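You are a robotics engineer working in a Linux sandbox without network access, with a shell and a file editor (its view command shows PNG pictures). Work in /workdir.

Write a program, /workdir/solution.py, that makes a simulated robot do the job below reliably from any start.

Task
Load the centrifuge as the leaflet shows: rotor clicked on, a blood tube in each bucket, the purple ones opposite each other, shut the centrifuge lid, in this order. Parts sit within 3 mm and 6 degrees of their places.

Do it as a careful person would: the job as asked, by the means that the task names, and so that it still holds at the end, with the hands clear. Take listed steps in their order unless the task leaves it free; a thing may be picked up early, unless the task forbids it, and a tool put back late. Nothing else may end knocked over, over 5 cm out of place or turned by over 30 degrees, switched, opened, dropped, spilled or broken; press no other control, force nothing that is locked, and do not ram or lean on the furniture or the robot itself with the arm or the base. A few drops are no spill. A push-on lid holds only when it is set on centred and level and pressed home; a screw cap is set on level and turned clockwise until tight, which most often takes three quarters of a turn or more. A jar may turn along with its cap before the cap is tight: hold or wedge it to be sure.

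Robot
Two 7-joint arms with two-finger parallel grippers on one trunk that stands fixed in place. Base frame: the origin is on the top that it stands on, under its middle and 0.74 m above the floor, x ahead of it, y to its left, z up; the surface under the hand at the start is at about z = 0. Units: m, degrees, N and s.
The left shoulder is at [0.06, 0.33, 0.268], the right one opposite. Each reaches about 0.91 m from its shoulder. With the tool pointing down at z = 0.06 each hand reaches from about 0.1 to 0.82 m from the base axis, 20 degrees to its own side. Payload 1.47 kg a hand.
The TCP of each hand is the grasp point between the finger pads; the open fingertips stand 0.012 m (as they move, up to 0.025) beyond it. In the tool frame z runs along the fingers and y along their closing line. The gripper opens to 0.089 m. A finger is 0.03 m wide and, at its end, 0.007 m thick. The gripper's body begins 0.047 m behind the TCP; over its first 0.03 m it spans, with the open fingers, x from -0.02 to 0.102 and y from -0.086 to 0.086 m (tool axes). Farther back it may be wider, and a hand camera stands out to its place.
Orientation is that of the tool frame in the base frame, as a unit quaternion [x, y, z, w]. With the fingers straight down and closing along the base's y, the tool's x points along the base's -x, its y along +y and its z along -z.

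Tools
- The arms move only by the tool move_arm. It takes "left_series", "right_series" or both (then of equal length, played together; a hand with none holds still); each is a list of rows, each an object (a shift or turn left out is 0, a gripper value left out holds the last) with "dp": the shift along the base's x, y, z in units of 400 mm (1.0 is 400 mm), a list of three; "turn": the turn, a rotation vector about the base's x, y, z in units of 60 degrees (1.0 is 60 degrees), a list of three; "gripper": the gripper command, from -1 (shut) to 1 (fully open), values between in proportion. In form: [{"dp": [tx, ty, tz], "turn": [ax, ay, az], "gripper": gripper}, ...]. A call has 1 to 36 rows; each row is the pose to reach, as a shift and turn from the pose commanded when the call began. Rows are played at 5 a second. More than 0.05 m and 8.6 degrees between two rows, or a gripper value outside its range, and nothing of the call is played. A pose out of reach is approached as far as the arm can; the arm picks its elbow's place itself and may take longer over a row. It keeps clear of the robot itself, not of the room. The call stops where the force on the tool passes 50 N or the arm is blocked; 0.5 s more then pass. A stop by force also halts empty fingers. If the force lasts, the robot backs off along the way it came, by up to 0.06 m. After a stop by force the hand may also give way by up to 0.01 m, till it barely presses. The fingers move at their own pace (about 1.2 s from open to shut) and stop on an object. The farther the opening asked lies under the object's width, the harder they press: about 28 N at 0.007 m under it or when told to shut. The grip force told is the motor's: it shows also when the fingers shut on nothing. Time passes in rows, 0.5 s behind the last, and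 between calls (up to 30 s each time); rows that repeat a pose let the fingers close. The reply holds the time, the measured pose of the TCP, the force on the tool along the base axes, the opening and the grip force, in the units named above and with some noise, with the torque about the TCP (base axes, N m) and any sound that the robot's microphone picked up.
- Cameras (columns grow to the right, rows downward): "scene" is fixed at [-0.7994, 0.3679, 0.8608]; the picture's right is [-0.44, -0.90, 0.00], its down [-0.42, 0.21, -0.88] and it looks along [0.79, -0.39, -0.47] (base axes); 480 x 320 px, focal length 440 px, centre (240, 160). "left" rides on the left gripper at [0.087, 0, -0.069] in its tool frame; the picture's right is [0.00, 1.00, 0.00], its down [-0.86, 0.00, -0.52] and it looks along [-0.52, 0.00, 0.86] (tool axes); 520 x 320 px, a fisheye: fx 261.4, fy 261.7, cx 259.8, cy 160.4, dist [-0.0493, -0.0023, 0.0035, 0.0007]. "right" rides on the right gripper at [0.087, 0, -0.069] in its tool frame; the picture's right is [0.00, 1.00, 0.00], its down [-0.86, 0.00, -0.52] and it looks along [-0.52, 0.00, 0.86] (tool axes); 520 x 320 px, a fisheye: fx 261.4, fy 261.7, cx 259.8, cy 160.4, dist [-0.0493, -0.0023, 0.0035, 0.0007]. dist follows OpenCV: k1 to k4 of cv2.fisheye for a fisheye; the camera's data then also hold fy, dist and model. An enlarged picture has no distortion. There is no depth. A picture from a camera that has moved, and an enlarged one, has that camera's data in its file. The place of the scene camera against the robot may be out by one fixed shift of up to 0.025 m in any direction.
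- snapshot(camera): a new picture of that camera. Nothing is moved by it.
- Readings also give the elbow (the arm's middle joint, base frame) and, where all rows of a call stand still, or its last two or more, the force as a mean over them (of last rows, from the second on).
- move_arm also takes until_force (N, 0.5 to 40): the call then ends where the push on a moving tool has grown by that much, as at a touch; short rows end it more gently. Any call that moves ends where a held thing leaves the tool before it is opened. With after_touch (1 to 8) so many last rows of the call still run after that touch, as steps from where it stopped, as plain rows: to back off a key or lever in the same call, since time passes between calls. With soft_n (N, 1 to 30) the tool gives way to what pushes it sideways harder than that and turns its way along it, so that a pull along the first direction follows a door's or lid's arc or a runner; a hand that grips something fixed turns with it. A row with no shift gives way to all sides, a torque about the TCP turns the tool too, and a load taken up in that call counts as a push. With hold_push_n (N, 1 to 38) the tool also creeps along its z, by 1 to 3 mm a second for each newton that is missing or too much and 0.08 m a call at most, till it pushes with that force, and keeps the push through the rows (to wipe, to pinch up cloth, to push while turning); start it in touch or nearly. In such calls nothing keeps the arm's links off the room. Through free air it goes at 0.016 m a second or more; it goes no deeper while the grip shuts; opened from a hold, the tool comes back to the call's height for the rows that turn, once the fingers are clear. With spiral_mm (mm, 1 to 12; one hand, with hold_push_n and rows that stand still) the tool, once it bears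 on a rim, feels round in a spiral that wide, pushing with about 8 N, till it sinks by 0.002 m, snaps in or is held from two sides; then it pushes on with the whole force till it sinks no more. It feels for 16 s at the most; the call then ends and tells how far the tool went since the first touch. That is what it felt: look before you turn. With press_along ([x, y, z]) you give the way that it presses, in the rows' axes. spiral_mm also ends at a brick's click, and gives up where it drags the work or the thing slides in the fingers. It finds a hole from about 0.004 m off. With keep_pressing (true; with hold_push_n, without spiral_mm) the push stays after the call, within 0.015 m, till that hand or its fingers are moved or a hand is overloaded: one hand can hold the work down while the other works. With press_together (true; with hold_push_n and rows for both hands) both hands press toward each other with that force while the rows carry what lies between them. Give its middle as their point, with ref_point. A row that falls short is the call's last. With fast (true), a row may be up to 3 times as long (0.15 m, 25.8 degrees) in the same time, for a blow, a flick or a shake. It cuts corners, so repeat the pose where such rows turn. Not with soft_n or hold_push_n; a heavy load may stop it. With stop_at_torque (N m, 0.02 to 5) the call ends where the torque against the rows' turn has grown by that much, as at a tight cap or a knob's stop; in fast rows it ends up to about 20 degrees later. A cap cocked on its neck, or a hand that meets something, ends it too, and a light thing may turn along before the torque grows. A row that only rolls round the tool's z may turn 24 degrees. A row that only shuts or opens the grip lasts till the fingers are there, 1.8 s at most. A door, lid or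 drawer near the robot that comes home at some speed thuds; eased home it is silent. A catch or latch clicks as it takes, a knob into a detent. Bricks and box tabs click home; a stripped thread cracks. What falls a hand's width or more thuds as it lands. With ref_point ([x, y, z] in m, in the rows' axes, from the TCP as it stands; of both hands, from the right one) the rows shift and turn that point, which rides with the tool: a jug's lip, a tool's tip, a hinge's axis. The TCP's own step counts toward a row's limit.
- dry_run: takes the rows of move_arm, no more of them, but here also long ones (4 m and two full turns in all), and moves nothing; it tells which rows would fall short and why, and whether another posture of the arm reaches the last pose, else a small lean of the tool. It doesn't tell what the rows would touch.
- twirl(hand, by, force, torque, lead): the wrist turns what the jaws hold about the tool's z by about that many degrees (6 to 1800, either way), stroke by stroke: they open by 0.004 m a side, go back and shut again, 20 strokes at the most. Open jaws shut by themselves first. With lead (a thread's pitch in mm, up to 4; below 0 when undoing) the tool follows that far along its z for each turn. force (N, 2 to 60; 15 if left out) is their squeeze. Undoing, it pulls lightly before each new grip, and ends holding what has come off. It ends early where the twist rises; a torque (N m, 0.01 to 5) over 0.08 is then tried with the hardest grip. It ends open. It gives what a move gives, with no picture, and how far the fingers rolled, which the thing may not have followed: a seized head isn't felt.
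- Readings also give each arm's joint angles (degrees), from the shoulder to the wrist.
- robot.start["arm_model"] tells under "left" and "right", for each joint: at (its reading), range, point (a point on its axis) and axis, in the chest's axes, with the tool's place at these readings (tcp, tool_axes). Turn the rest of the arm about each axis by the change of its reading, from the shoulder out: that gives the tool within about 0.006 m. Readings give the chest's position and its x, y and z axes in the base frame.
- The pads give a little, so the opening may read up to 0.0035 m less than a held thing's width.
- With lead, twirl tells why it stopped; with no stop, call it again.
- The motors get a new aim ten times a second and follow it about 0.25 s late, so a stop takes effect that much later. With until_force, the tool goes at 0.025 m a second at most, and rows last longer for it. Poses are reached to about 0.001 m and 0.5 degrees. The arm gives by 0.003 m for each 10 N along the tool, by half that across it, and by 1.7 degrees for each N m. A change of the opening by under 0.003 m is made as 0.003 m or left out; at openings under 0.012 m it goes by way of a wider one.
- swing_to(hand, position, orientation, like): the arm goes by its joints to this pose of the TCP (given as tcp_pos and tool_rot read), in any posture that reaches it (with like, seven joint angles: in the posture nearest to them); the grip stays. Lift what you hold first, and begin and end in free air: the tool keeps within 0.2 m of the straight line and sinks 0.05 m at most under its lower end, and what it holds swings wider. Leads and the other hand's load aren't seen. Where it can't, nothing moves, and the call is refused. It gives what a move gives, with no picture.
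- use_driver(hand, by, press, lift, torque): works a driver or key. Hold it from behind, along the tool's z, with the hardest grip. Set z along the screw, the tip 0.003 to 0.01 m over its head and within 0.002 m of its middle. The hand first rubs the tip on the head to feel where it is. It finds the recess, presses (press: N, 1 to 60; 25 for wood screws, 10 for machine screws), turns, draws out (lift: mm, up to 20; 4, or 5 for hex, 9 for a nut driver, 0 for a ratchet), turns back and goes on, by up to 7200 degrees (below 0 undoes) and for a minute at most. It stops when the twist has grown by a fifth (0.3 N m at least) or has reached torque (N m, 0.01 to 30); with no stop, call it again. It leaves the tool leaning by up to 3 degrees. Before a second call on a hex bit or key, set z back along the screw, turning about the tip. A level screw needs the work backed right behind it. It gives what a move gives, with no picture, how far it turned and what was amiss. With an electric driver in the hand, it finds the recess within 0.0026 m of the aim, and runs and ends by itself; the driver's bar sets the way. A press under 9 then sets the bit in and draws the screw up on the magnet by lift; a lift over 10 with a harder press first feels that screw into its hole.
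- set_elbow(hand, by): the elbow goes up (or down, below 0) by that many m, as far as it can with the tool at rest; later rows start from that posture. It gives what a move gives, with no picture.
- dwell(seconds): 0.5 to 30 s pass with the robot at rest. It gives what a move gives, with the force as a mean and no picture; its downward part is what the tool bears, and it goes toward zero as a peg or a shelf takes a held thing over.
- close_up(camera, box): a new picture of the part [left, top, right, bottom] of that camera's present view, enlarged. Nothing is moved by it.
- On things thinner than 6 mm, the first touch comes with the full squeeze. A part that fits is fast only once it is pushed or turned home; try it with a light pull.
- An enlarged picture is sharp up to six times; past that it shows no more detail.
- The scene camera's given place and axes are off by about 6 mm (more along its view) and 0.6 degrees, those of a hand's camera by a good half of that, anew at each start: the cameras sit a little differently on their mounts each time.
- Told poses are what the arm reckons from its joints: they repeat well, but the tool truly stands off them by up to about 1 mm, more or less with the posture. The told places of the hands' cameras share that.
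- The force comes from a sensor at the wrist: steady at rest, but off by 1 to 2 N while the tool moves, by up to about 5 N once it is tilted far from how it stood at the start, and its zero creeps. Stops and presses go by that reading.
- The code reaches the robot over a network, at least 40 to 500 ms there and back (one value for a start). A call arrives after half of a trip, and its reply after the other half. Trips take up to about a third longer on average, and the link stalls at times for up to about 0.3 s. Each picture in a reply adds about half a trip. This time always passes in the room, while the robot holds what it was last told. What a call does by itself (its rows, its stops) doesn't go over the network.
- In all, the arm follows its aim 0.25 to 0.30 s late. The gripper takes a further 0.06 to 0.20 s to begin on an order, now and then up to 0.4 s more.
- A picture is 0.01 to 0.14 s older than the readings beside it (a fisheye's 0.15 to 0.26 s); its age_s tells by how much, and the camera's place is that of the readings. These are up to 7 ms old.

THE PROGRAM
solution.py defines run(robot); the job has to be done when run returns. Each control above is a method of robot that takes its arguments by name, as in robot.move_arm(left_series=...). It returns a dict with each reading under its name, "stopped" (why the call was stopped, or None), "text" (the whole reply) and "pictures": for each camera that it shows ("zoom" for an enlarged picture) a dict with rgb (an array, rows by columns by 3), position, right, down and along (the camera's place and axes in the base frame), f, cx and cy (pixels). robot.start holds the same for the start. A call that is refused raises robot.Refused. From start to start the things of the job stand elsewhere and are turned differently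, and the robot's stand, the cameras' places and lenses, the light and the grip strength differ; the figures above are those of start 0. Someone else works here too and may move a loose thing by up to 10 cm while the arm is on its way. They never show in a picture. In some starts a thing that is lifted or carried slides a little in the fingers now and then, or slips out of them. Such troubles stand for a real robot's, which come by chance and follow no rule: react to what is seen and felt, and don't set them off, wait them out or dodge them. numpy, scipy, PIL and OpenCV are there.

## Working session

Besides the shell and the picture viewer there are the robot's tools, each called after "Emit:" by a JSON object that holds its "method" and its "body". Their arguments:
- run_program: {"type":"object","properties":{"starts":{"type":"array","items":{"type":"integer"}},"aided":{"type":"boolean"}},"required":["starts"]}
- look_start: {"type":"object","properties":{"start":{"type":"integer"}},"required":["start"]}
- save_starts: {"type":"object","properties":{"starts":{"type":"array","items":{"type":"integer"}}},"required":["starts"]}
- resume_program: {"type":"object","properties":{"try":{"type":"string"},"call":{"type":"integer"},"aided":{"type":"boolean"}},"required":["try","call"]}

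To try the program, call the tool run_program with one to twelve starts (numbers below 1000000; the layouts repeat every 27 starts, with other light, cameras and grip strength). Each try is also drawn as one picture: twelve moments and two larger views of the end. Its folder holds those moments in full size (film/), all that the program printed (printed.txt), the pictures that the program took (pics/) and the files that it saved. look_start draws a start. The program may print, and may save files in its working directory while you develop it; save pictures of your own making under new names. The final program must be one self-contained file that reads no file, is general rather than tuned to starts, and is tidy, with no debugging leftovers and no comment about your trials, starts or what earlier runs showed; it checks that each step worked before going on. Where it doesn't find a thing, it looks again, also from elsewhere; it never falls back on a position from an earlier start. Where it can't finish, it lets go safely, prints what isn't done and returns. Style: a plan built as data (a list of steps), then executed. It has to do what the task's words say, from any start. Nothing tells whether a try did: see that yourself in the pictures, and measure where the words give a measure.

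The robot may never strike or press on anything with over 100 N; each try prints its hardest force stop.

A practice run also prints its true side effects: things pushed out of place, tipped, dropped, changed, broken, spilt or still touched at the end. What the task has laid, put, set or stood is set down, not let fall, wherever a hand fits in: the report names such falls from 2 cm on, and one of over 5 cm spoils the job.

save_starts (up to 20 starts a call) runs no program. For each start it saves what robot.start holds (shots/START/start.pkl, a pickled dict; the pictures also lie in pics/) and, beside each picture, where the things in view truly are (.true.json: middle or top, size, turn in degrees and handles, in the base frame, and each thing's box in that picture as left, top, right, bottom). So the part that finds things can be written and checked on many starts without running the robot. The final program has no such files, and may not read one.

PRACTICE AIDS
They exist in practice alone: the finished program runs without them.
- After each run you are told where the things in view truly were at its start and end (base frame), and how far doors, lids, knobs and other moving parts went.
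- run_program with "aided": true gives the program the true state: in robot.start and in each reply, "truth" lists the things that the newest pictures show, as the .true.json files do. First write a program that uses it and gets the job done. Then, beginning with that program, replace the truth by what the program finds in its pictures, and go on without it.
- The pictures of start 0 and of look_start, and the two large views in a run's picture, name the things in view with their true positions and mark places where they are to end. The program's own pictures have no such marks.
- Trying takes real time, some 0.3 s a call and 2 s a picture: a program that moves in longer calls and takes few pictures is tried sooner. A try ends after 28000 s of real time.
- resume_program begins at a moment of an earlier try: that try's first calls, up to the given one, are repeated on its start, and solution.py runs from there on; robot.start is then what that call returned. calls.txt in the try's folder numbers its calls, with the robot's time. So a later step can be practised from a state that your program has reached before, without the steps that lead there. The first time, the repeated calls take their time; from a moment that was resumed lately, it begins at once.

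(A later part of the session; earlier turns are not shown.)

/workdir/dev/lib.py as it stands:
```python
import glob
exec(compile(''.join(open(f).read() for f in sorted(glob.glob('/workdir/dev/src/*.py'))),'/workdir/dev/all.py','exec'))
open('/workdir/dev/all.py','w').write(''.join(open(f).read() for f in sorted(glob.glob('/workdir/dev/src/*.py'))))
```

```bash
cd /workdir; cat dev/src/4_hand.py dev/src/5_bench.py dev/src/6_ways.py
```

```text
# ---------------------------------------------------------------- one hand
class Hand:
    """One arm with its gripper and camera: what it was last told, and what it last read."""

    def __init__(self, robot, side):
        self.robot, self.side = robot, side
        self.linkage = Linkage(robot.start, side)
        self.lens = robot.start["pictures"][side]
        self.fix, self.white = np.zeros(6), np.ones(3)
        self.spindle = None      # where this hand's own camera finds the spindle
        self.load = None         # the part that it holds, in the tool's frame
        self.barred = []         # postures that the robot has refused
        self.read(robot.start)
        self.aim = self.place, self.turn

    def read(self, reply):
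        self.place = np.array(reply[f"{self.side}_tcp_pos"])
        self.turn = Rotation.from_quat(reply[f"{self.side}_tool_rot"]).as_matrix()
        self.posture = np.radians(reply[f"{self.side}_joint angles"])
        self.force = np.array(reply[f"{self.side}_ft_force"])
        self.gap = reply[f"{self.side}_finger_gap"]
        self.stopped = reply.get("stopped")
        self.clicked = any(f"heard: {sound}" in reply.get("text", "") for sound in ("snap", "click"))

    @property
    def held(self):
        return self.load.carried(self.place, self.turn)

    def balls(self, postures=None, first_link=0):
        """Balls (x, y, z, radius) that cover this arm, as it stands or in each of the postures."""
        q = np.atleast_2d(self.posture if postures is None else postures)
        centres, radii, _, links = self.linkage.body(q, self.gap, self.load)
        keep = links >= first_link
        return np.c_[centres[:, keep].reshape(-1, 3), np.tile(radii[keep], len(q))]

    def distance(self, postures, others):
        """How near this arm comes to the other balls in each of the postures."""
        balls = self.balls(postures, 2)
        gaps = (cdist(balls[:, :3], others[:, :3]) - others[:, 3]).min(1) - SHYNESS * balls[:, 3]
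        return gaps.reshape(len(np.atleast_2d(postures)), -1).min(1)

    def swing(self, posture):
        """Go to a posture by the joints. False if the robot refuses."""
        places, turns = self.linkage.tool(posture[None])
        try:
            self.read(self.robot.swing_to(
                hand=self.side, position=places[0].tolist(), like=np.degrees(posture).tolist(),
                orientation=Rotation.from_matrix(turns[0]).as_quat().tolist()))
        except self.robot.Refused:
            self.barred.append(posture)
            return False
        self.aim = (self.place, self.turn) if self.stopped else (places[0], turns[0])
        return True

    def follow(self, poses, **options):
        """Take the tool through these poses, a row each."""
        place, turn = self.aim
        rows = [{"dp": ((p - place) / 0.4).tolist(),
                 "turn": (Rotation.from_matrix(r @ turn.T).as_rotvec(degrees=True) / 60).tolist()}
                for p, r in poses]
        self.read(self.robot.move_arm(**{f"{self.side}_series": rows}, **options))
        self.aim = (self.place, self.turn) if self.stopped else poses[-1]

    def slide(self, goal, goal_turn=None, step=0.025, **options):
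        """Take the tool straight to a pose. False if it was stopped on the way."""
        place, turn = self.aim
        twist = Rotation.from_matrix((turn if goal_turn is None else goal_turn) @ turn.T).as_rotvec()
        count = min(36, int(max(np.linalg.norm(goal - place) / step, np.linalg.norm(twist) / 0.1)) + 1)
        self.follow([(place + s * (goal - place), Rotation.from_rotvec(s * twist).as_matrix() @ turn)
                     for s in np.arange(1, count + 1) / count], **options)
        if self.stopped and "until_force" in options:
            along = unit(goal - place)
            self.aim = place + along * ((self.place - place) @ along), self.turn
        return not self.stopped

    def open(self, gap):
        command = float(np.clip(2 * gap / 0.089 - 1, -1, 1))
        self.read(self.robot.move_arm(**{f"{self.side}_series": [{"gripper": command}]}))

    def view_from(self, place, turn):
        """The geometry of a wide picture taken with the tool at this pose."""
        right, down, along = (turn @ CAMERA_AXES).T
        picture = dict(self.lens, position=place + turn @ CAMERA_PLACE, right=right, down=down, along=along)
        return View(picture, self.fix)

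    def look(self):
        return View(self.robot.snapshot(camera=self.side)["pictures"][self.side], self.fix, self.white)

    def zoom(self, point, half):
        """An enlarged picture of all that lies within half of the point."""
        wide = self.view_from(self.place, self.turn)
        reach = min(half / wide.pixel_size(point), wide.size[1] / 2)
        middle = np.clip(wide.project(point), reach, wide.size - reach)
        box = np.round(np.r_[middle - reach, middle + reach]).astype(int).tolist()
        return View(self.robot.close_up(camera=self.side, box=box)["pictures"]["zoom"], self.fix, self.white)


# ---------------------------------------------------------------- model of the bench
def slab(z):
    return prism((0, 0, z - 0.5), (3, 3, 0.5))


class Bench:
    """The centrifuge with what stands around it, the parts that wait and those that are in."""

    def __init__(self, spindle, degrees):
        self.spindle, self.degrees = spindle, degrees
        self.lid_angle = LID_OPEN
        self.rotor_degrees = None
        self.waiting, self.seated, self.rack = [], [], []

    @property
    def turn(self):
        return about(UP, self.degrees)

    def box(self, origin, centre, half, corner=0.0, tilt=0.0, hole=-1.0):
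        """An obstacle in the centrifuge's frame, tilted backward about a line through origin."""
        axes = self.turn @ about(X, -tilt)
        return prism(self.spindle + self.turn @ origin + axes @ centre, half, corner, axes, hole)

    def housing(self, hole=-1.0):
        middle, half = (HOUSING_BACK + HOUSING_FRONT) / 2, (HOUSING_BACK - HOUSING_FRONT) / 2
        return [self.box(0 * UP, (0, 0, RIM_Z / 2), (HOUSING_SIDE, HOUSING_BACK, RIM_Z / 2), 0.035, hole=hole),
                self.box(0 * UP, (0, middle - half + 0.017, RIM_Z / 2), (0.1, 0.02, RIM_Z / 2), 0.02)]

    def lid(self, degrees, spare=0.0):
        """The lid at this angle; with some edge to spare, without its tab."""
        discs = [self.box(HINGE, (0, -HINGE[1], z), (r - spare, r - spare, h), r - spare, degrees)
                 for z, r, h in ((0.003, LID_RADIUS, 0.011), (0.022, 0.095, 0.014))]
        tab = self.box(HINGE, (0, -TAB_REACH, 0.002), (TAB_WIDTH / 2, 0.013, 0.007), tilt=degrees)
        return discs if spare else discs + [tab]

    def leaflet(self, behind=0.0):
        """The room beside the centrifuge in which the leaflet leans."""
        return self.box(np.array([0.375, 0.02 + behind, 0.0]), (0, 0.1, 0.165), (0.245, 0.1, 0.165), tilt=24)

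    def fixtures(self):
        walls = [self.box(0 * UP, (0, WALL_BEHIND + 0.5, 0), (3, 0.5, 3)),
                 self.box(0 * UP, (WALL_BESIDE + 0.5, 0, 0), (0.5, 3, 3))]
        return MAST + walls + [self.leaflet()]

    def from_afar(self):
        """Obstacles for long moves, which pass over all small things."""
        full_bowl = rod(self.spindle, self.spindle + 0.15 * UP, 0.06)
        return self.fixtures() + self.housing() + self.lid(self.lid_angle) + [slab(0.09), full_bowl]

    def close_by(self, without=None):
        """Obstacles for short moves between the small things."""
        parts = [p for p in self.waiting + self.seated
                 if without is None or p.kind is not without.kind or apart(p.top, without.top) > 0.02]
        rods = [rod(p.at(p.kind.length), p.top, p.kind.width / 2) for p in parts]
        rods += [rod(level(p, 0.0), level(p, 0.046), 0.034) for p in self.rack]
        return self.fixtures() + self.housing(RIM_RADIUS) + self.lid(self.lid_angle) + [slab(0.0)] + rods

    def screens(self):
        """What hides the bench from a camera."""
        return MAST + self.housing() + self.lid(self.lid_angle) + [self.leaflet(0.09)]

    def covers(self, points, edge=0.0):
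        local = (points - self.spindle) @ self.turn
        return (np.abs(local[..., 0]) < 0.7 - edge) & (np.abs(local[..., 1] - 0.025) < 0.41 - edge)

    def cells(self):
        """Spots that cover the bench."""
        grid = np.array([(x, y, 0.05) for x in np.arange(-0.65, 0.66, 0.05) for y in np.arange(-0.35, 0.41, 0.05)])
        spots = self.spindle + grid @ self.turn.T
        return spots[distance_to(self.screens(), spots) > 0.01]

    def seat(self, kind, number, spindle):
        """The part as it sits in the end. The seats count from the one along the hinge."""
        if kind is ROTOR:
            return Part(kind, level(spindle, kind.seat_z), self.turn)
        ring = spindle + RING_PITCH * compass(np.float64(self.rotor_degrees + 60 * number))
        return Part(kind, level(ring, kind.seat_z), np.eye(3))

    def tab(self, degrees, reach=TAB_REACH):
        return self.spindle + self.turn @ (HINGE + about(X, -degrees) @ [0, -reach, 0.002])


def in_sight(eye, points, prisms, samples):
    """Which points can be seen from the eye past the prisms."""
    rays = points[:, None] + np.linspace(0, 0.9, samples)[:, None] * (eye - points)[:, None]
    return distance_to(prisms, rays).min(1) > 0.004


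def past_balls(eye, points, balls):
    """Which points can be seen from the eye past the balls."""
    balls = balls[np.linalg.norm(balls[:, :3] - eye, axis=1) > 0.05]
    lengths, rays = np.linalg.norm(points - eye, axis=1), unit(points - eye)
    along = np.clip(rays @ (balls[:, :3] - eye).T, 0, lengths[:, None])
    misses = np.linalg.norm(eye + along[..., None] * rays[:, None] - balls[:, :3], axis=2)
    return (misses > balls[:, 3] + 0.003).all(1)


def coverage(view, cells, screens):
    """How well a wide picture shows each of the cells, from 0 to 1."""
    pixels = view.project(cells)
    worth = np.clip((0.75 - np.linalg.norm(cells - view.place, axis=1)) / 0.35, 0, 1) * view.shows(pixels)
    worth[(pixels[:, 1] > 0.62 * view.size[1]) & (np.abs(pixels[:, 0] - view.centre[0]) > 40)] = 0
    if worth.any():
        worth[worth > 0] *= in_sight(view.place, cells[worth > 0], screens, 14)
    return worth


# ---------------------------------------------------------------- choosing postures
YAWS = np.arange(0.0, 360.0, 15.0)
LEANS = (0, 8, -8, 18, -18, 30, -30, 42, -42)
SWIVELS = np.array([0.0, -0.5, 0.5, -1.0, 1.0])
TAB_GRIP_REACH, PAD_BACK = 0.247, 0.008
LID_ANGLES = np.linspace(LID_OPEN, 0.0, 6)


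@dataclass
class Way:
    """A short run of tool poses, the postures that reach them and what speaks against it."""
    hand: Hand
    cost: float
    places: np.ndarray = None
    turns: np.ndarray = None
    postures: np.ndarray = None


def cheapest(ways):
    return min(ways, key=lambda way: way.cost)


def best_way(hand, spaces, places, turns, extra=0.0):
    """The best of several runs of poses (run, pose), each pose judged in its own space."""
    linkage, runs = hand.linkage, np.repeat(np.arange(len(places)), len(SWIVELS))
    swivels = np.tile(SWIVELS, len(places))
    costs = np.broadcast_to(extra, len(places))[runs] + 1.2 * np.abs(swivels)
    postures, rooms = np.zeros((len(runs), len(spaces), 7)), np.ones((len(runs), 2))
    alive = np.flatnonzero(np.isfinite(costs))
    for k, space in enumerate(spaces):
        if len(alive):
            seed = postures[alive, k - 1] if k else None
            q, holds = linkage.solve(places[runs[alive], k], turns[runs[alive], k], swivels[alive], seed)
            postures[alive, k], alive = q, alive[holds]
        if len(alive):
            rooms[alive] = np.minimum(rooms[alive], space.clearances(postures[alive, k]))
            alive = alive[rooms[alive].min(1) > 0.012]
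    if not len(alive):
        return Way(hand, np.inf)
    q = postures[alive]
    slack = np.minimum(q - linkage.limits[:, 0], linkage.limits[:, 1] - q).min((1, 2))
    straight_wrist = np.maximum(0, 0.3 - np.abs(q[:, :, 5]).min(1))
    effort = np.abs(q[:, 0] - hand.posture) @ [0.1, 0.1, 0.1, 0.1, 0.2, 0.1, 0.15]
    costs = (costs[alive] + 60 * np.maximum(0, 0.05 - rooms[alive]).sum(1)
             + 3 * np.maximum(0, 0.25 - slack) + 3 * straight_wrist + effort)
    for posture in hand.barred:
        costs += 20 * (np.abs(q[:, 0] - posture).max(1) < 0.2)
    best = costs.argmin()
    return Way(hand, float(costs[best]), places[runs[alive[best]]], turns[runs[alive[best]]], q[best])


def grip_pose(part, turn):
    """Where the TCP is when the pads lie on the part with the tool turned like this."""
    pads = part.at(part.kind.grip_depth - PAD_BACK)
    return pads - (fingertip(part.kind.width) - PAD_BACK) * turn[..., 2]


def in_tool_frame(part, place, turn):
    return part.carried(-turn.T @ place, turn.T)


def wide_gap(kind):
    return kind.width + (0.018 if kind in TUBES else 0.026)


def narrow_gap(kind):
    return kind.width + (0.02 if kind is ROTOR else 0.011)


def way_to_take(hand, space, part, lean, extra=0.0):
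    """Over the part, half way down, at it, with it lifted straight up, and with it drawn away."""
    turns = np.array([tool_down(yaw, lean) for yaw in YAWS])
    at, back = grip_pose(part, turns), turns[:, :, 2] / turns[:, 2:, 2]
    over = at + back * np.maximum(0.055, 0.135 - at[:, 2:])
    lift = 0.09 if part.kind in TUBES else 0.05
    places = np.stack([over, (over + at) / 2, at, at + lift * UP, at + lift * UP + (0.11 - lift) * back], 1)
    return best_way(hand, [space] * 5, places, np.repeat(turns[:, None], 5, 1), extra)


def way_to_seat(hand, space, load, seat, clear_z=0.162):
    """With the load's foot over all else, half way down, and with the load in its seat."""
    spins = 60.0 * np.arange(6) if seat.kind is ROTOR else YAWS
    turns = np.array([about(UP, spin) @ seat.axes @ load.axes.T for spin in spins])
    at = seat.top - turns @ load.top
    rise = (clear_z + seat.kind.length - seat.top[2]) * UP
    places = np.stack([at + rise, at + rise / 2, at], 1)
    return best_way(hand, [space] * 3, places, np.repeat(turns[:, None], 3, 1))


def way_to_shut(hand, spaces, bench):
    """Over the open lid's tab, then with the tab between the pads at each of the lid's angles."""
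    places, turns, extra = [], [], []
    for side in (-90, 90):
        for first in (0, 20, -20, 40, -40):
            for last in (0, 15, -15, 30, -30):
                run = [tool_down(bench.degrees + side, lean) for lean in np.linspace(first, last, len(LID_ANGLES))]
                at = [tab_grip(bench, angle, turn) for angle, turn in zip(LID_ANGLES, run)]
                places.append([at[0] - 0.06 * run[0][:, 2], *at, at[-1] + 0.09 * UP])
                turns.append([run[0], *run, run[-1]])
                extra.append((abs(first) + 2 * abs(last)) / 40)
    return best_way(hand, [spaces[0], *spaces, spaces[-1]], np.array(places), np.array(turns), extra)


def tab_grip(bench, angle, turn):
    return bench.tab(angle, TAB_GRIP_REACH) - (fingertip(TAB_WIDTH) - 0.007) * turn[:, 2]


def rolls_over(hand, space, target):
    """Postures that differ by the last joint alone, with the fingers pointing at the target."""
    linkage = hand.linkage
    outward, rolls = heading(target - linkage.shoulder), np.radians(np.linspace(-135, 135, 13))
    tries = np.array([(lean, aside, distance, swivel) for lean in (0, 12, 25, 40, 55) for aside in (0, -40, 40)
                      for distance in (0.1, 0.14, 0.2) for swivel in SWIVELS if lean or not aside])
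    turns = np.array([tool_down(outward + aside, lean) for lean, aside, _, _ in tries])
    q, holds = linkage.solve(target - tries[:, 2:3] * turns[:, :, 2], turns, tries[:, 3])
    sweeps = np.repeat(q[holds, None], len(rolls), 1)
    sweeps[:, :, 6] = rolls if hand.posture[6] < 0 else -rolls
    rooms = np.array([space.clearance(sweep).min() for sweep in sweeps])
    if not (rooms > 0.02).any():
        return None
    costs = np.abs(tries[holds]) @ [0.04, 0.005, 10, 1] + 80 * np.maximum(0, 0.04 - rooms) + 100 * (rooms <= 0.02)
    return sweeps[costs.argmin(), ::4]


def raised_postures(hand, count=900):
    """A spread of postures in which the arm stands tall and takes up little room."""
    chance = np.random.default_rng(0)
    q = np.tile(hand.posture, (count, 1))
    q[:, 0] += chance.normal(0, 1.1, count)
    q[:, 1:5] = chance.uniform([-0.7, -0.9, 0.7, 0.0], [0.8, 0.9, 1.6, 0.0], (count, 4))
    q[:, 5] = np.pi - q[:, 1] - q[:, 3] - chance.uniform(0, 0.7, count)
    return q[hand.linkage.within_limits(q)]


def legs(linkage, start, goal):
    """The straight way of the joints, cut into legs on which the tool keeps near the chord."""
    places = linkage.tool(np.linspace(start, goal, 9))[0]
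    astray = np.linalg.norm(places - np.linspace(places[0], places[-1], 9), axis=1).max()
    if astray < 0.09 and places[:, 2].min() > places[[0, -1], 2].min() - 0.025:
        return [goal]
    return legs(linkage, start, (start + goal) / 2) + legs(linkage, (start + goal) / 2, goal)
```

```bash
cd /workdir; cat dev/src/7_job.py; cat dev/build.sh; cat dev/devlog.py
```

```text
# ---------------------------------------------------------------- the job
STILL = np.zeros(3)


class Job:
    """Both hands at the bench, and the steps that they can carry out."""

    def __init__(self, robot):
        self.robot = robot
        self.hands = [Hand(robot, side) for side in ("left", "right")]
        self.bench = None
        self.last_hand = None
        self.cells = self.unseen = None
        self.failures = []       # place and tool turn of each look or grasp that came to nothing

    def other(self, hand):
        return self.hands[1 - self.hands.index(hand)]

    @property
    def workers(self):
        """The hands that reach the centrifuge."""
        return [hand for hand in self.hands if hand.spindle is not None]

    # ------------------------------------------------------------ getting about
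    def column(self, hand):
        """Balls that cover what an arm cannot move out of the way."""
        x, y, _ = hand.linkage.shoulder
        return np.array([(x, y, z, 0.052) for z in np.linspace(0.03, 0.28, 8)] + [(x, y, 0.0, 0.065)])

    def far_space(self, hand, other=None):
        prisms = self.bench.from_afar() if self.bench else MAST + [slab(0.4)]
        other = self.other(hand).balls() if other is None else other
        return Space(hand.linkage, prisms, other, max(hand.gap, 0.03), hand.load)

    def near_space(self, hand, gap, prisms):
        return Space(hand.linkage, prisms, self.column(self.other(hand)), gap, precise=True)

    def check_move(self, hand):
        """Raise if the last move was stopped, noting whether the load is still there."""
        reason = hand.stopped
        if reason and hand.load:
            where = hand.held
            hand.open(0.0)
            if hand.gap < hand.load.kind.width - 0.005:
                hand.load = None
                self.miss(where.top, 0.2)
                raise Trouble(f"the {where.kind.name} slipped out of the fingers")
        if reason:
            raise Trouble(reason)

    def go(self, hand, goal):
        for _ in range(4):
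            route = self.far_space(hand).route(hand.posture, goal, hand.barred)
            if route is None:
                break
            for posture in [p for a, b in zip([hand.posture, *route], route) for p in legs(hand.linkage, a, b)]:
                if not hand.swing(posture):
                    break
                self.check_move(hand)
            else:
                return
        raise Trouble(f"no free way for the {hand.side} arm")

    def make_way(self, hand, postures):
        """Raise the other arm out of the way if it is near where this one is going."""
        idle = self.other(hand)
        wanted = hand.balls(np.vstack([np.linspace(hand.posture, postures[0], 4)[1:], postures]), 2)
        now = idle.distance(idle.posture, wanted)[0]
        if now > 0.1:
            return
        space, parks = self.far_space(idle), raised_postures(idle)
        rooms = space.clearance(parks)
        parks, rooms = parks[rooms > 0.02], rooms[rooms > 0.02]
        distances, places = idle.distance(parks, wanted), idle.linkage.tool(parks)[0]
        from_bowl, stretch = (np.linalg.norm((places - p)[:, :2], axis=1)
                              for p in (self.bench.spindle, idle.linkage.shoulder))
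        merits = (3 * np.minimum(distances, 0.12) + np.minimum(distances, 0.2) + 6 * np.minimum(rooms, 0.05)
                  + 0.4 * np.minimum(from_bowl, 0.5) - 0.4 * np.maximum(stretch - 0.35, 0)
                  - 0.04 * np.abs(parks - idle.posture).max(1))
        for best in np.argsort(-merits)[:4]:
            if distances[best] > now + 0.02 and space.route(idle.posture, parks[best]) is not None:
                return self.go(idle, parks[best])

    def approach(self, hand, postures):
        """Bring the hand to the first of the postures, with all of them free of the other arm."""
        self.make_way(hand, postures)
        if hand.distance(postures, self.other(hand).balls()).min() < 0.01:
            hand.barred.append(postures[0])
            raise Trouble("the other arm is in the way")
        self.go(hand, postures[0])
        self.last_hand = hand

    # ------------------------------------------------------------ finding things
    def find_centrifuge(self):
        views = [View(self.robot.start["pictures"][hand.side]) for hand in self.hands]
        found = [spot_bowl(view) for view in views]
        for hand, roll in [(hand, roll) for roll in (0.0, 2.0, -2.0, 1.0, -1.0) for hand in self.hands]:
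            if max(score for _, score in found) > 0.55:
                break
            self.go(hand, np.r_[hand.posture[:6], roll])
            views.append(hand.look())
            found.append(spot_bowl(views[-1]))
        spindle, score = max(found, key=lambda f: f[1])
        if score < 0.45:
            raise Trouble("the centrifuge is not in sight")
        self.bench = Bench(spindle, spot_heading(views, spindle))

    def measure_centrifuge(self):
        """Each hand that reaches the bowl pictures it from four sides, which also trues its camera."""
        bench = self.bench
        for hand in sorted(self.hands, key=lambda h: apart(h.linkage.shoulder, bench.spindle)):
            bowl = bench.spindle + RIM_Z * UP
            postures = rolls_over(hand, self.far_space(hand, self.column(self.other(hand))), bowl)
            if hand.spindle is not None or postures is None:
                continue
            self.approach(hand, postures)
            pictures = []
            for posture in postures:
                if pictures and not hand.swing(posture):
                    continue
                self.check_move(hand)
                pictures.append(hand.zoom(bowl, 0.15).picture)
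            fix, spindle, degrees, share = fit_centrifuge(pictures, bench.spindle, bench.degrees)
            if share < 0.4:
                raise Trouble("the bowl does not look as it should")
            hand.fix, hand.spindle = fix, spindle
            hand.white = housing_white([View(p, fix) for p in pictures], spindle)
            if len(self.workers) == 1:
                bench.spindle, bench.degrees = spindle, degrees
        if not self.workers:
            raise Trouble("no hand reaches the centrifuge")

    def survey(self, hand, view, balls=None):
        """Bring the list of waiting parts up to date with a wide picture."""
        bench, screens = self.bench, self.bench.screens()
        balls = np.vstack([h.balls() for h in self.hands]) if balls is None else balls

        def visible(part):
            points = np.array([part.top, part.at(0.02), part.at(0.05)])
            clear = in_sight(view.place, points, screens, 70) & past_balls(view.place, points, balls)
            return bench.covers(part.top) and clear[:2].all() and (clear[2] or part.kind is not BUCKET)

        for kind in STOCK:
            found = [part for part in spot_standing(view, kind) if visible(part)]
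            for known in [part for part in bench.waiting if part.kind is kind]:
                twin = min(found, key=lambda p: apart(p.top, known.top), default=None)
                if twin and apart(twin.top, known.top) < min(0.024, twin.doubt + known.doubt):
                    found.remove(twin)
                    known.score = max(known.score, twin.score)
                    if twin.doubt < known.doubt:
                        known.top, known.doubt = twin.top, twin.doubt
                elif coverage(view, known.top[None], screens)[0] > 0.7 and visible(known):
                    known.score -= 0.3
            bench.waiting += found
        bench.waiting = [part for part in bench.waiting if part.score > 0.15]
        self.unseen *= 1 - 0.85 * coverage(view, self.cells, screens)

    def miss(self, place, spread):
        """Something should lie near this place: look there first."""
        self.unseen += 3 * np.exp(-0.5 * (np.linalg.norm((self.cells - place)[:, :2], axis=1) / spread) ** 2)

    @cached_property
    def vantages(self):
        """Postures to look from: hand, posture, and how well each cell shows from there."""
        found, screens = [], self.bench.screens()
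        for hand in self.hands:
            poses = [(level(hand.linkage.shoulder, z) + radius * compass(bearing), tool_down(bearing + yaw, 15))
                     for bearing in np.arange(-150.0, 151.0, 25.0) for yaw in (0, 75, -75, 130, -130)
                     for radius, z in ((0.24, 0.33), (0.4, 0.33), (0.55, 0.27))]
            places, turns = (np.array(column) for column in zip(*poses))
            postures, holds = hand.linkage.solve(places, turns)
            holds &= self.far_space(hand, self.column(self.other(hand))).clearance(postures) > 0.04
            found += [(hand, q, coverage(hand.view_from(p, r), self.cells, screens))
                      for q, p, r in zip(postures[holds], places[holds], turns[holds])]
        return found

    def search(self):
        """Take a wide picture of the part of the bench that has been seen least."""
        def merit(vantage):
            hand, posture, shown = vantage
            effort = np.abs(posture - hand.posture).max() + 1.5 * (hand is not self.last_hand)
            return shown @ self.unseen / (1 + 0.12 * effort)

        best = max(range(len(self.vantages)), key=lambda i: merit(self.vantages[i]))
        hand, posture, _ = self.vantages.pop(best)
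        self.approach(hand, posture[None])
        self.survey(hand, hand.look())

    def survey_bench(self):
        bench = self.bench
        self.cells = bench.cells()
        self.unseen = np.where(np.linalg.norm(self.cells - bench.spindle, axis=1) < 0.5, 1.0, 0.2)
        for hand in self.hands:
            at_start = [h.balls(np.radians(self.robot.start[f"{h.side}_joint angles"])) for h in self.hands]
            self.survey(hand, View(hand.lens, hand.fix, hand.white), np.vstack(at_start))
        for _ in range(6):
            sure = [part.kind for part in bench.waiting if part.score > 0.62]
            if all(sure.count(kind) >= count for kind, count in STOCK.items()):
                break
            self.search()

    # ------------------------------------------------------------ taking a part
    def plan_grasp(self, part, number):
        """The best way to take this part such that the same hand can also seat it."""
        bench, kind, best = self.bench, part.kind, Way(None, np.inf)
        prisms = bench.close_by(without=part)
        failed = [turn[:, 0] for place, turn in self.failures if apart(place, part.top) < 0.02]
        repeats = sum(2.0 * np.maximum(compass(YAWS) @ side, 0) ** 2 for side in failed)
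        for lean in LEANS:
            for hand in self.workers:
                extra = abs(lean) / 16 + 0.8 * (hand is not self.last_hand)
                if extra >= best.cost:
                    continue
                way = way_to_take(hand, self.near_space(hand, wide_gap(kind), prisms), part, lean, extra + repeats)
                if way.cost < best.cost:
                    load = in_tool_frame(part, way.places[2], way.turns[2])
                    way.cost += self.plan_seating(hand, load, number).cost
                    best = cheapest([best, way])
        return best

    def plan_seating(self, hand, load, number):
        space = self.near_space(hand, narrow_gap(load.kind), self.bench.close_by())
        return way_to_seat(hand, space, load, self.bench.seat(load.kind, number, hand.spindle))

    def choose(self, kind, number):
        """A waiting part of this kind and the way to it. Looks around if there is none."""
        def trust(part):
            return min(part.score, 0.7) - 0.2 * sum(apart(p, part.top) < 0.02 for p, _ in self.failures)

        for looks in range(10):
            bar = 0.55 if looks < 3 else -0.3
            parts = [part for part in self.bench.waiting if part.kind is kind and trust(part) >= bar]
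            for part in sorted(parts, key=lambda p: 0.2 * apart(p.top, self.last_hand.linkage.shoulder) - trust(p)):
                way = self.plan_grasp(part, number)
                if np.isfinite(way.cost):
                    return part, way
            self.search()
        raise Trouble(f"no {kind.name} found within reach")

    def examine(self, hand, part):
        """The part as a close picture shows it, or None if it does not stand there."""
        kind = part.kind
        view = hand.zoom(part.at(0.02), 0.08 if kind is ROTOR else 0.05)
        guesses = [p for p in spot_standing(view, kind) if apart(p.top, part.top) < 0.024]
        freedoms = [(X, STILL, 0.01), (Y, STILL, 0.01)] + [(STILL, UP, 10)] * (kind is ROTOR)
        for guess in guesses[:2]:
            away = unit(level(guess.top - view.place, 0.0))
            seen, share = fit_from_around(view, guess, freedoms[:2], hand.gap,
                                          np.outer([0, -0.005, -0.01, 0.005], away), rings=False)
            if kind is ROTOR:
                seen, share = fit_part(view, turn_rotor(view, seen), freedoms, hand.gap)
            if share > 0.55:
                return replace(seen, score=1.0, doubt=0.003)
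        return None

    def take(self, kind, number):
        bench = self.bench
        for _ in range(8):
            part, way = self.choose(kind, number)
            hand = way.hand
            hand.open(wide_gap(kind))
            self.approach(hand, way.postures)
            seen = self.examine(hand, part)
            bench.waiting.remove(part)
            if seen is None:
                self.failures.append((part.top, hand.turn))
                self.miss(part.top, 0.08)
                self.survey(hand, hand.look())
            elif apart(seen.top, part.top) > 0.012:
                bench.waiting.append(seen)
            else:
                self.grasp(hand, seen, way.places + seen.top - part.top)
                return hand
        raise Trouble(f"no {kind.name} was where it seemed to be")

    def grasp(self, hand, part, places):
        kind = part.kind
        over, _, at, lifted, away = places
        if kind in TUBES:
            self.bench.rack.append(part.top)
        hand.slide(over)
        if hand.slide(at, step=0.005, until_force=6):
            hand.open(0.0)
        if abs(hand.gap - kind.width + 0.001) > 0.004:
            hand.open(wide_gap(kind))
            hand.slide(over)
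            self.failures.append((part.top, hand.turn))
            self.miss(part.top, 0.08)
            self.survey(hand, hand.look())
            raise Trouble(f"the fingers missed the {kind.name}")
        hand.load = in_tool_frame(part, hand.place, hand.turn)
        hand.load.top[1] = 0.0
        hand.follow([(p, hand.aim[1]) for p in (*np.linspace(at, lifted, 5)[1:], *np.linspace(lifted, away, 4)[1:])])
        self.check_move(hand)

    # ------------------------------------------------------------ seating a part
    def examine_load(self, hand):
        """See how the part lies in the fingers now."""
        kind = hand.load.kind
        view = hand.zoom(hand.held.at(0.03), 0.07 if kind is ROTOR else 0.05)
        x, y, z = view.tool_turn.T
        held = hand.load.carried(view.tool_place, view.tool_turn)
        freedoms = [(y, STILL, 0.0003), (z, STILL, 0.005)]
        seen, share = fit_part(view, held, freedoms, hand.gap)
        if share > 0.5:
            hand.load = in_tool_frame(seen, view.tool_place, view.tool_turn)

    def insert(self, hand, number):
        """Lower the held part into its seat until it bears on something."""
        kind = hand.load.kind
        seat = self.bench.seat(kind, number, hand.spindle)
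        way = self.plan_seating(hand, hand.load, number)
        if not np.isfinite(way.cost):
            raise Trouble(f"the {kind.name} cannot be brought to its seat")
        self.approach(hand, way.postures)
        axes = way.turns[0] @ hand.load.axes
        self.examine_load(hand)
        turn = axes @ hand.load.axes.T
        at = seat.top - turn @ hand.load.top
        depth = kind.entry_z + kind.length - kind.seat_z
        hand.slide(at + (depth + 0.012) * UP, turn)
        self.check_move(hand)
        for force in (4, 6, 8, 10):
            hand.slide(level(hand.aim[0], at[2] - 0.005), step=0.004, until_force=force)
            hand.aim = hand.place, hand.turn
            if hand.place[2] < at[2] + 0.005:
                break
        else:
            hand.follow([hand.aim] * 2, hold_push_n=8, spiral_mm=6, press_along=[0, 0, -1])
            hand.aim = hand.place, hand.turn
        if hand.place[2] > at[2] + 0.012:
            hand.slide(level(hand.place, way.places[0, 2]))
            raise Trouble(f"the {kind.name} did not go into its seat")
        return seat

    def click_on(self, hand):
        """Press the rotor down until it snaps on, then try it with a light pull."""
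        for force in (30, 38):
            touching = hand.place
            hand.slide(touching - 0.018 * UP, step=0.0008, until_force=force)
            snapped = hand.clicked
            hand.slide(hand.place + 0.0003 * hand.force[2] * UP)
            pressed = hand.place
            hand.slide(pressed + 0.007 * UP, step=0.001, until_force=5)
            fast = hand.place[2] < pressed[2] + 0.005 and bool(hand.stopped)
            hand.slide(pressed)
            if snapped or fast:
                return
        hand.slide(hand.place + 0.08 * UP)
        raise Trouble("the rotor did not snap on")

    def check_seat(self, hand, seat):
        """Look whether the part sits in its seat, and note it if it does."""
        kind = seat.kind
        view = hand.zoom(seat.at(0.02), 0.075 if kind is ROTOR else 0.04)
        freedoms = [(X, STILL, 0.0015), (Y, STILL, 0.0015), (UP, STILL, 0.003)]
        if kind is ROTOR:
            seat, freedoms = turn_rotor(view, seat), freedoms + [(STILL, UP, 10)]
        seen, share = fit_part(view, seat, freedoms, hand.gap)
        if share < 0.45 or np.linalg.norm(seen.top - seat.top) > 0.005:
            return False
        if kind is ROTOR:
            self.bench.rotor_degrees = self.bench.degrees + wrap(heading(seen.axes[:, 0]) - self.bench.degrees, 60)
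        self.bench.seated.append(seat)
        return True

    def load(self, kind, number):
        hand = next((h for h in self.hands if h.load), None) or self.take(kind, number)
        seat = self.insert(hand, number)
        if kind is ROTOR:
            self.click_on(hand)
        hand.open(narrow_gap(kind))
        hand.load = None
        hand.slide(level(hand.place, 0.215))
        if not self.check_seat(hand, seat):
            raise Trouble(f"the {kind.name} is not in its seat")

    # ------------------------------------------------------------ the lid, and the end
    def plan_shutting(self, hand):
        bench = self.bench
        bench.spindle = hand.spindle
        fixed = bench.fixtures() + [slab(0.0), bench.box(0 * UP, (0, 0, 0.05), (0.12, 0.145, 0.055))]
        spaces = [self.near_space(hand, 0.075, fixed + bench.lid(angle, spare=0.012)) for angle in LID_ANGLES]
        return way_to_shut(hand, spaces, bench)

    def shut_lid(self):
        """Take the lid by the sides of its tab and ease it down."""
        bench = self.bench
        way = cheapest(self.plan_shutting(hand) for hand in self.workers)
        if not np.isfinite(way.cost):
            raise Trouble("the lid is out of reach")
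        hand = way.hand
        bench.spindle = hand.spindle
        self.approach(hand, way.postures)
        hand.open(0.075)
        print("lid", spot_lid(hand.zoom(bench.tab(LID_OPEN), 0.06), bench))
        if hand.slide(way.places[1], step=0.005, until_force=6):
            hand.open(TAB_WIDTH - 0.003)
        leans = Slerp(LID_ANGLES[::-1], Rotation.from_matrix(way.turns[-2:0:-1]))
        angles = LID_OPEN - (LID_OPEN - 4) * np.sin(np.linspace(0, np.pi / 2, 31)[1:]) ** 2
        hand.follow([(tab_grip(bench, a, r), r) for a, r in zip(angles, leans(angles).as_matrix())])
        hand.slide(way.places[-2] - 0.004 * UP, way.turns[-2], step=0.001, until_force=12)
        hand.open(0.072)
        hand.slide(way.places[-1])
        bench.lid_angle = 0.0
        print("lid", spot_lid(hand.zoom(bench.tab(0.0), 0.06), bench))

    def stand_clear(self):
        for hand in self.hands:
            if hand.place[2] < 0.28:
                hand.slide(level(hand.place, 0.3))


@dataclass(frozen=True)
class Step:
    words: str
    action: callable
    arguments: tuple = ()


PLAN = [
    Step("find the centrifuge", Job.find_centrifuge),
    Step("measure the centrifuge", Job.measure_centrifuge),
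    Step("look for the parts", Job.survey_bench),
    Step("click the rotor on", Job.load, (ROTOR, 0)),
    *(Step(f"hang a bucket in ring {n + 1}", Job.load, (BUCKET, n)) for n in range(6)),
    *(Step(f"put a red tube in bucket {n + 1}", Job.load, (RED, n)) for n in (1, 2, 4, 5)),
    *(Step(f"put a purple tube in bucket {n + 1}", Job.load, (PURPLE, n)) for n in (0, 3)),
    Step("shut the lid", Job.shut_lid),
    Step("take the hands away", Job.stand_clear),
]


def carry_out(job, step, attempts=4):
    for _ in range(attempts):
        try:
            step.action(job, *step.arguments)
            return True
        except Trouble as trouble:
            print(f"{step.words}: {trouble}")
    return False


def run(robot):
    job = Job(robot)
    for index, step in enumerate(PLAN):
        if not carry_out(job, step):
            print("Not done: " + "; ".join(later.words for later in PLAN[index:]))
            return
    print("The centrifuge is loaded and shut.")
#!/bin/bash
cd /workdir; cat dev/src/*.py > solution.py; [ "$1" = final ] || cat dev/devlog.py $2 >> solution.py; python3 -m py_compile solution.py && wc -l solution.py; rm -rf __pycache__


# ================================================================ development only
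import pickle, time, traceback
LOG = []
class Spy:
    def __init__(s, robot):
        s.r = robot; s.start = robot.start; s.Refused = robot.Refused; s.n = 0; s.t = 0; s.truth = robot.start.get("truth")
    def __getattr__(s, name):
        def call(**kw):
            s.n += 1
            try: r = getattr(s.r, name)(**kw)
            except s.r.Refused as e:
                LOG.append(("refused", s.n, name, kw, str(e))); raise
            s.t = r.get("t", s.t); s.truth = r.get("truth", s.truth)
            LOG.append(("call", s.n, name, kw, {k: v for k, v in r.items() if k != "pictures"}, {k: {a: b for a, b in p.items() if a != "rgb"} for k, p in r["pictures"].items()}))
            return r
        return call
def _wrap(name, describe):
    old = globals()[name]
    def new(*a, **k):
        r = old(*a, **k); LOG.append((name, SPY.n, describe(a, k, r))); return r
    globals()[name] = new
def _p(p): return dict(kind=p.kind.name, top=p.top.copy(), axes=p.axes.copy(), score=p.score)
_wrap("fit_part", lambda a, k, r: dict(guess=_p(a[1]), seen=_p(r[0]), share=r[1], free=len(a[2]), gap=a[3], tool=(a[0].tool_place, a[0].tool_turn), white=a[0].white))
_wrap("fit_centrifuge", lambda a, k, r: r)
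def _method(name):
    old = getattr(Job, name)
    def new(self, *a, **k):
        LOG.append(("enter", SPY.n, name, [x.side if isinstance(x, Hand) else x.name if isinstance(x, Kind) else x if isinstance(x, int) else None for x in a]))
        r = old(self, *a, **k)
        if name == "survey": LOG.append(("waiting", SPY.n, [_p(p) for p in self.bench.waiting]))
        if name == "choose": LOG.append(("chosen", SPY.n, _p(r[0]), r[1].hand.side, r[1].cost, r[1].turns[0]))
        return r
    setattr(Job, name, new)
for _n in "survey search choose examine grasp insert examine_load click_on check_seat shut_lid make_way set_down".split():
    if hasattr(Job, _n): _method(_n)
_run, _print = run, print
def print(*a):
    LOG.append(("print", SPY.n, " ".join(map(str, a)))); _print(f"[{SPY.n} {SPY.t:.0f}s]", *a)
def run(robot):
    global SPY
    SPY = Spy(robot); t = time.time()
    try: _run(SPY)
    except Exception: print(traceback.format_exc()[-1500:])
    finally:
        pickle.dump(LOG, open("log.pkl", "wb")); print(f"real {time.time()-t:.0f}s cpu {time.process_time():.0f}s")
```

```bash
cd /workdir/dev; cat mock.py t7.py; cat lg.py; cat plot.py | head -60; ls; ls ..
```

```text
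"""offline planner test: perception replaced by the truth, motion by ideal kinematics"""
import sys,time; sys.path.insert(0,'/workdir/dev')
from lib import *
import vis
class Mock:
    class Refused(Exception): pass
    def __init__(s,start): s.start=start; s.swings=0; s.travel=0
def fake(job):
    def swing(h,q):
        job.robot.swings+=1; job.robot.travel+=np.degrees(np.abs(q-h.posture).max())
        p,r=h.linkage.tool(q[None]);h.place,h.turn,h.posture=p[0],r[0],q;h.aim=(p[0],r[0]);h.stopped=None;return True
    for h in job.hands: h.swing=lambda q,h=h:swing(h,q)
def put(h,q):
    p,r=h.linkage.tool(q[None]);h.place,h.turn,h.posture=p[0],r[0],q
def lean_of(R): return round(float(np.degrees(np.arcsin(R[2,0]))))
def trial(s,seed=None):
    d=vis.start(s);c,r,b=vis.cframe(s);c=c+0.012*b;T=vis.truth(s)
    job=Job(Mock(d));fake(job);B=job.bench=Bench(c,heading(r));out=[];t0=time.process_time()
    for hand in sorted(job.hands,key=lambda h:apart(h.linkage.shoulder,c)):
        P=rolls_over(hand,job.far_space(hand,job.column(job.other(hand))),c+RIM_Z*UP)
        if P is None: out.append(hand.side[0].upper()+'-');continue
        job.approach(hand,P);put(hand,P[-1]);hand.spindle=c;out.append(hand.side[0].upper()+str(round(np.degrees(np.arccos(-hand.turn[2,2]+-1e-9)))))
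    for t in T:
        k={'rotor':ROTOR,'bucket':BUCKET,'blood tube':RED}.get(t['name'])
        if k: B.waiting.append(Part(k,level(t['centre'],k.rest_z),np.eye(3),1.0))
    B.rotor_degrees=B.degrees
    for k in (ROTOR,BUCKET,RED):
        n=0
        for part in sorted([p for p in B.waiting if p.kind is k],key=lambda p:apart(p.top,job.last_hand.linkage.shoulder)):
            try:
                w=job.plan_grasp(part,n)
                if not np.isfinite(w.cost): out.append(f'!!{k.name[0]}{part.top[:2].round(3)}');continue
                h=w.hand;job.approach(h,w.postures);B.waiting.remove(part);h.gap=k.width
                h.load=in_tool_frame(part,w.places[2],w.turns[2]);put(h,w.postures[-1])
                v=job.plan_seating(h,h.load,n);job.approach(h,v.postures);h.load=None;put(h,v.postures[0])
                B.seated.append(B.seat(k,n,c));n+=1
                L=lean_of(w.turns[0]);out.append(f"{h.side[0].upper()}{w.cost:.1f}"+(f'/{L}' if L else ''))
            except Trouble as e: out.append(f'!!{e}{part.top[:2].round(3)}');h.load=None
        out.append('|')
    w=cheapest(job.plan_shutting(h) for h in job.workers)
    if np.isfinite(w.cost):
        try: job.approach(w.hand,w.postures)
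        except Trouble as e: out.append(f'!!{e}')
        out.append(f'lid {w.hand.side[0]} {w.cost:.1f} {lean_of(w.turns[0])} {lean_of(w.turns[-1])}')
    else: out.append('!!lid')
    print(s,' '.join(out),'swings',job.robot.swings,round(job.robot.travel),f'cpu {time.process_time()-t0:.0f}',flush=True)
if __name__=='__main__':
    for s in (map(int,sys.argv[1:]) if sys.argv[1:] else range(27)): trial(s)
from mock import *
def setup(s):
    d=vis.start(s);c,r,b=vis.cframe(s);c=c+0.012*b;T=vis.truth(s)
    job=Job(Mock(d));fake(job);B=job.bench=Bench(c,heading(r));B.rotor_degrees=B.degrees
    for h in job.hands:h.spindle=c
    for t in T:
        k={'rotor':ROTOR,'bucket':BUCKET,'blood tube':RED}.get(t['name'])
        if k: B.waiting.append(Part(k,level(t['centre'],k.rest_z),np.eye(3),1.0))
    job.last_hand=job.hands[1]
    return job,B
if __name__=='__main__':
  for s in range(27):
    job,B=setup(s);B.seated.append(B.seat(ROTOR,0,B.spindle))
    for part in B.waiting:
        if part.kind is RED: continue
        if part.kind is ROTOR: keep=B.seated;B.seated=[]
        w=job.plan_grasp(part,0)
        if w.cost>6:
            print(s,part.kind.name,part.top[:2].round(3),round(w.cost,1))
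            for h in job.hands:
                o=[]
                for lean in (-42,-30,-18,-8,0,8,18,30,42,60):
                    a=way_to_take(h,job.near_space(h,wide_gap(part.kind),B.close_by(part)),part,lean)
                    if np.isfinite(a.cost): o.append(f"{lean}:{a.cost:.1f}+{job.plan_seating(h,in_tool_frame(part,a.places[2],a.turns[2]),0).cost:.1f}")
                print('    ',h.side,' '.join(o),flush=True)
        if part.kind is ROTOR: B.seated=keep
import sys,pickle,glob,numpy as np
from scipy.spatial.transform import Rotation as R
def load(run):
    r,_,s=str(run).partition(':');d=glob.glob(f'/workdir/runs/{int(r):03d}_start{s or "*"}')[0];return d,pickle.load(open(d+'/log.pkl','rb'))
def f(v,k=1,n=0): return '['+' '.join(f'{x*k:.{n}f}' for x in v)+']'
def show(run,a=0,b=10**9,brief=False):
    d,L=load(run)
    for e in L:
        if not a<=e[1]<=b: continue
        if e[0]=='call':
            _,n,name,kw,r,p=e
            if name in('close_up','snapshot','dry_run'):
                if not brief: print(n,name,kw.get('camera'))
                continue
            h=kw.get('hand') or [k[:-7] for k in kw if k.endswith('_series')][0]
            extra=[l for l in r['text'].split('\n') if not l.startswith(('t:','left_','right_','chest','left joints','right joints','stopped in row'))]
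            if brief and not(r['stopped'] or extra): continue
            s=f"{n} {r['t']:.0f}s {h[0]} {name[:5]} {f(r[h+'_tcp_pos'],1000,1)} F{f(r[h+'_ft_force'],1,1)} g{r[h+'_finger_gap']*1000:.1f}"
            if name=='swing_to': s+=f" q{f(r[h+'_joint angles'])} dq{np.abs(np.array(r[h+'_joint angles'])-kw['like']).max():.0f}"
            else:
                rows=kw[h+'_series'];s+=f" {len(rows)}r "+(f(rows[-1]['dp'],400) if 'dp' in rows[-1] else '')+' '.join(f'{k}={v}' for k,v in kw.items() if not k.endswith('series'))
            if r['stopped']: s+=' STOP '+(r['stopped'][:18] if 'as was asked' in r['stopped'] else r['stopped'][:150])
            print(s,' | '.join(extra)[:260])
        elif e[0]=='fit_part':
            x=e[2];print('   fit',x['guess']['kind'],x['free'],f(x['seen']['top'],1000,1),'d',f(x['seen']['top']-x['guess']['top'],1000,1),f"tilt {np.degrees(np.arccos(min(1,x['seen']['axes'][:,2]@x['guess']['axes'][:,2]))):.1f} share {x['share']:.2f}")
        elif e[0]=='fit_centrifuge': print('   cal',f(e[2][0][:3],1000,1),f(e[2][0][3:],57.3,2),f(e[2][1],1000,1),round(e[2][2],2),round(e[2][3],2))
        elif e[0]=='waiting': print('   waiting',' '.join(f"{p['kind'][:2]}{f(p['top'][:2],1000)}{p['score']:.1f}" for p in e[2]))
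        elif e[0]=='chosen': print('   chosen',e[2]['kind'],f(e[2]['top'][:2],1000),e[3],round(e[4],1),'lean',round(np.degrees(np.arcsin(e[5][2,0]))))
        elif e[0]=='enter':
            if e[2] in('search','shut_lid','set_down'): print('  >',e[2])
        elif e[0]=='refused': print(e[1],'REFUSED',e[2],f(e[3].get('like',[])),e[4][:300])
        else: print('  ##',e[2][:200])
if __name__=='__main__':
    a=[x for x in sys.argv[1:] if x!='-b'];show(a[0],*map(int,a[1:]),brief='-b' in sys.argv)
from lib import *
from PIL import Image
def top(job,extra=(),title='',S=330):
    W=560;im=np.full((W,W,3),255,np.uint8)
    def px(p): return (int(W/2-p[1]*S),int(W*0.62-p[0]*S))
    B=job.bench
    g=np.stack(np.meshgrid((W*0.62-np.arange(0,W,2))/S,(W/2-np.arange(0,W,2))/S,indexing='ij'),-1)
    for z,col in ((0.06,215),(0.25,170)):
        P=np.concatenate([g,np.full(g.shape[:2]+(1,),z)],-1)
        m=distance_to(B.fixtures()+B.housing(RIM_RADIUS)+B.lid(B.lid_angle),P)<0
        im[np.kron(m,np.ones((2,2)))>0]=col
    for p in B.waiting+B.seated: cv2.circle(im,px(p.top),max(2,int(p.kind.width/2*S)),{'blue':(0,0,255),'dark':(0,0,0),'red':(255,0,0),'purple':(160,0,200)}[p.kind.tint],-1)
    for balls,col in [(job.hands[0].balls(),(0,140,0)),(job.hands[1].balls(),(230,120,0))]+[(b,(0,170,230)) for b in extra]:
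        for b in balls: cv2.circle(im,px(b),int(b[3]*S),col,1,cv2.LINE_AA)
    cv2.putText(im,title,(4,16),0,0.5,(0,0,0));cv2.rectangle(im,(0,0),(W-1,W-1),(0,0,0));return im
def save(ims,f='/workdir/v/m1.png',cols=3):
    while len(ims)%cols: ims.append(ims[0]*0+255)
    Image.fromarray(np.vstack([np.hstack(ims[i:i+cols]) for i in range(0,len(ims),cols)])).save(f)
def why(space,q):
    c,r,pr,l=space.linkage.body(q[None],space.gap,space.load);c=c[0]
    D=np.array([distance_to([p],c) for p in space.prisms]+[(cdist(c,space.other[:,:3])-space.other[:,3]).min(1)])-r
    if space.precise: D=D*pr
    D[:,l<2]=9;i,j=np.unravel_index(D.argmin(),D.shape)
    return f'clear {space.clearances(q)[0].round(3)} worst {D[i,j]:.3f} prism {i if i<len(space.prisms) else "other"} link {l[j]} at {c[j].round(3)}'
all.py
am.py
build.sh
devlog.py
e1.py
e2.py
e3.py
e4.py
fv.py
k0.py
lg.py
lib.py
mock.py
mont.py
ov.py
p1.py
pics.py
plot.py
src
sum.py
t1.py
t10.py
t11.py
t12.py
t13.py
t2.py
t3.py
t4.py
t5.py
t6.py
t7.py
t8.py
t9.py
vis.py
xlib.py
dev
pics
runs
shots
solution.py
start0
v
```

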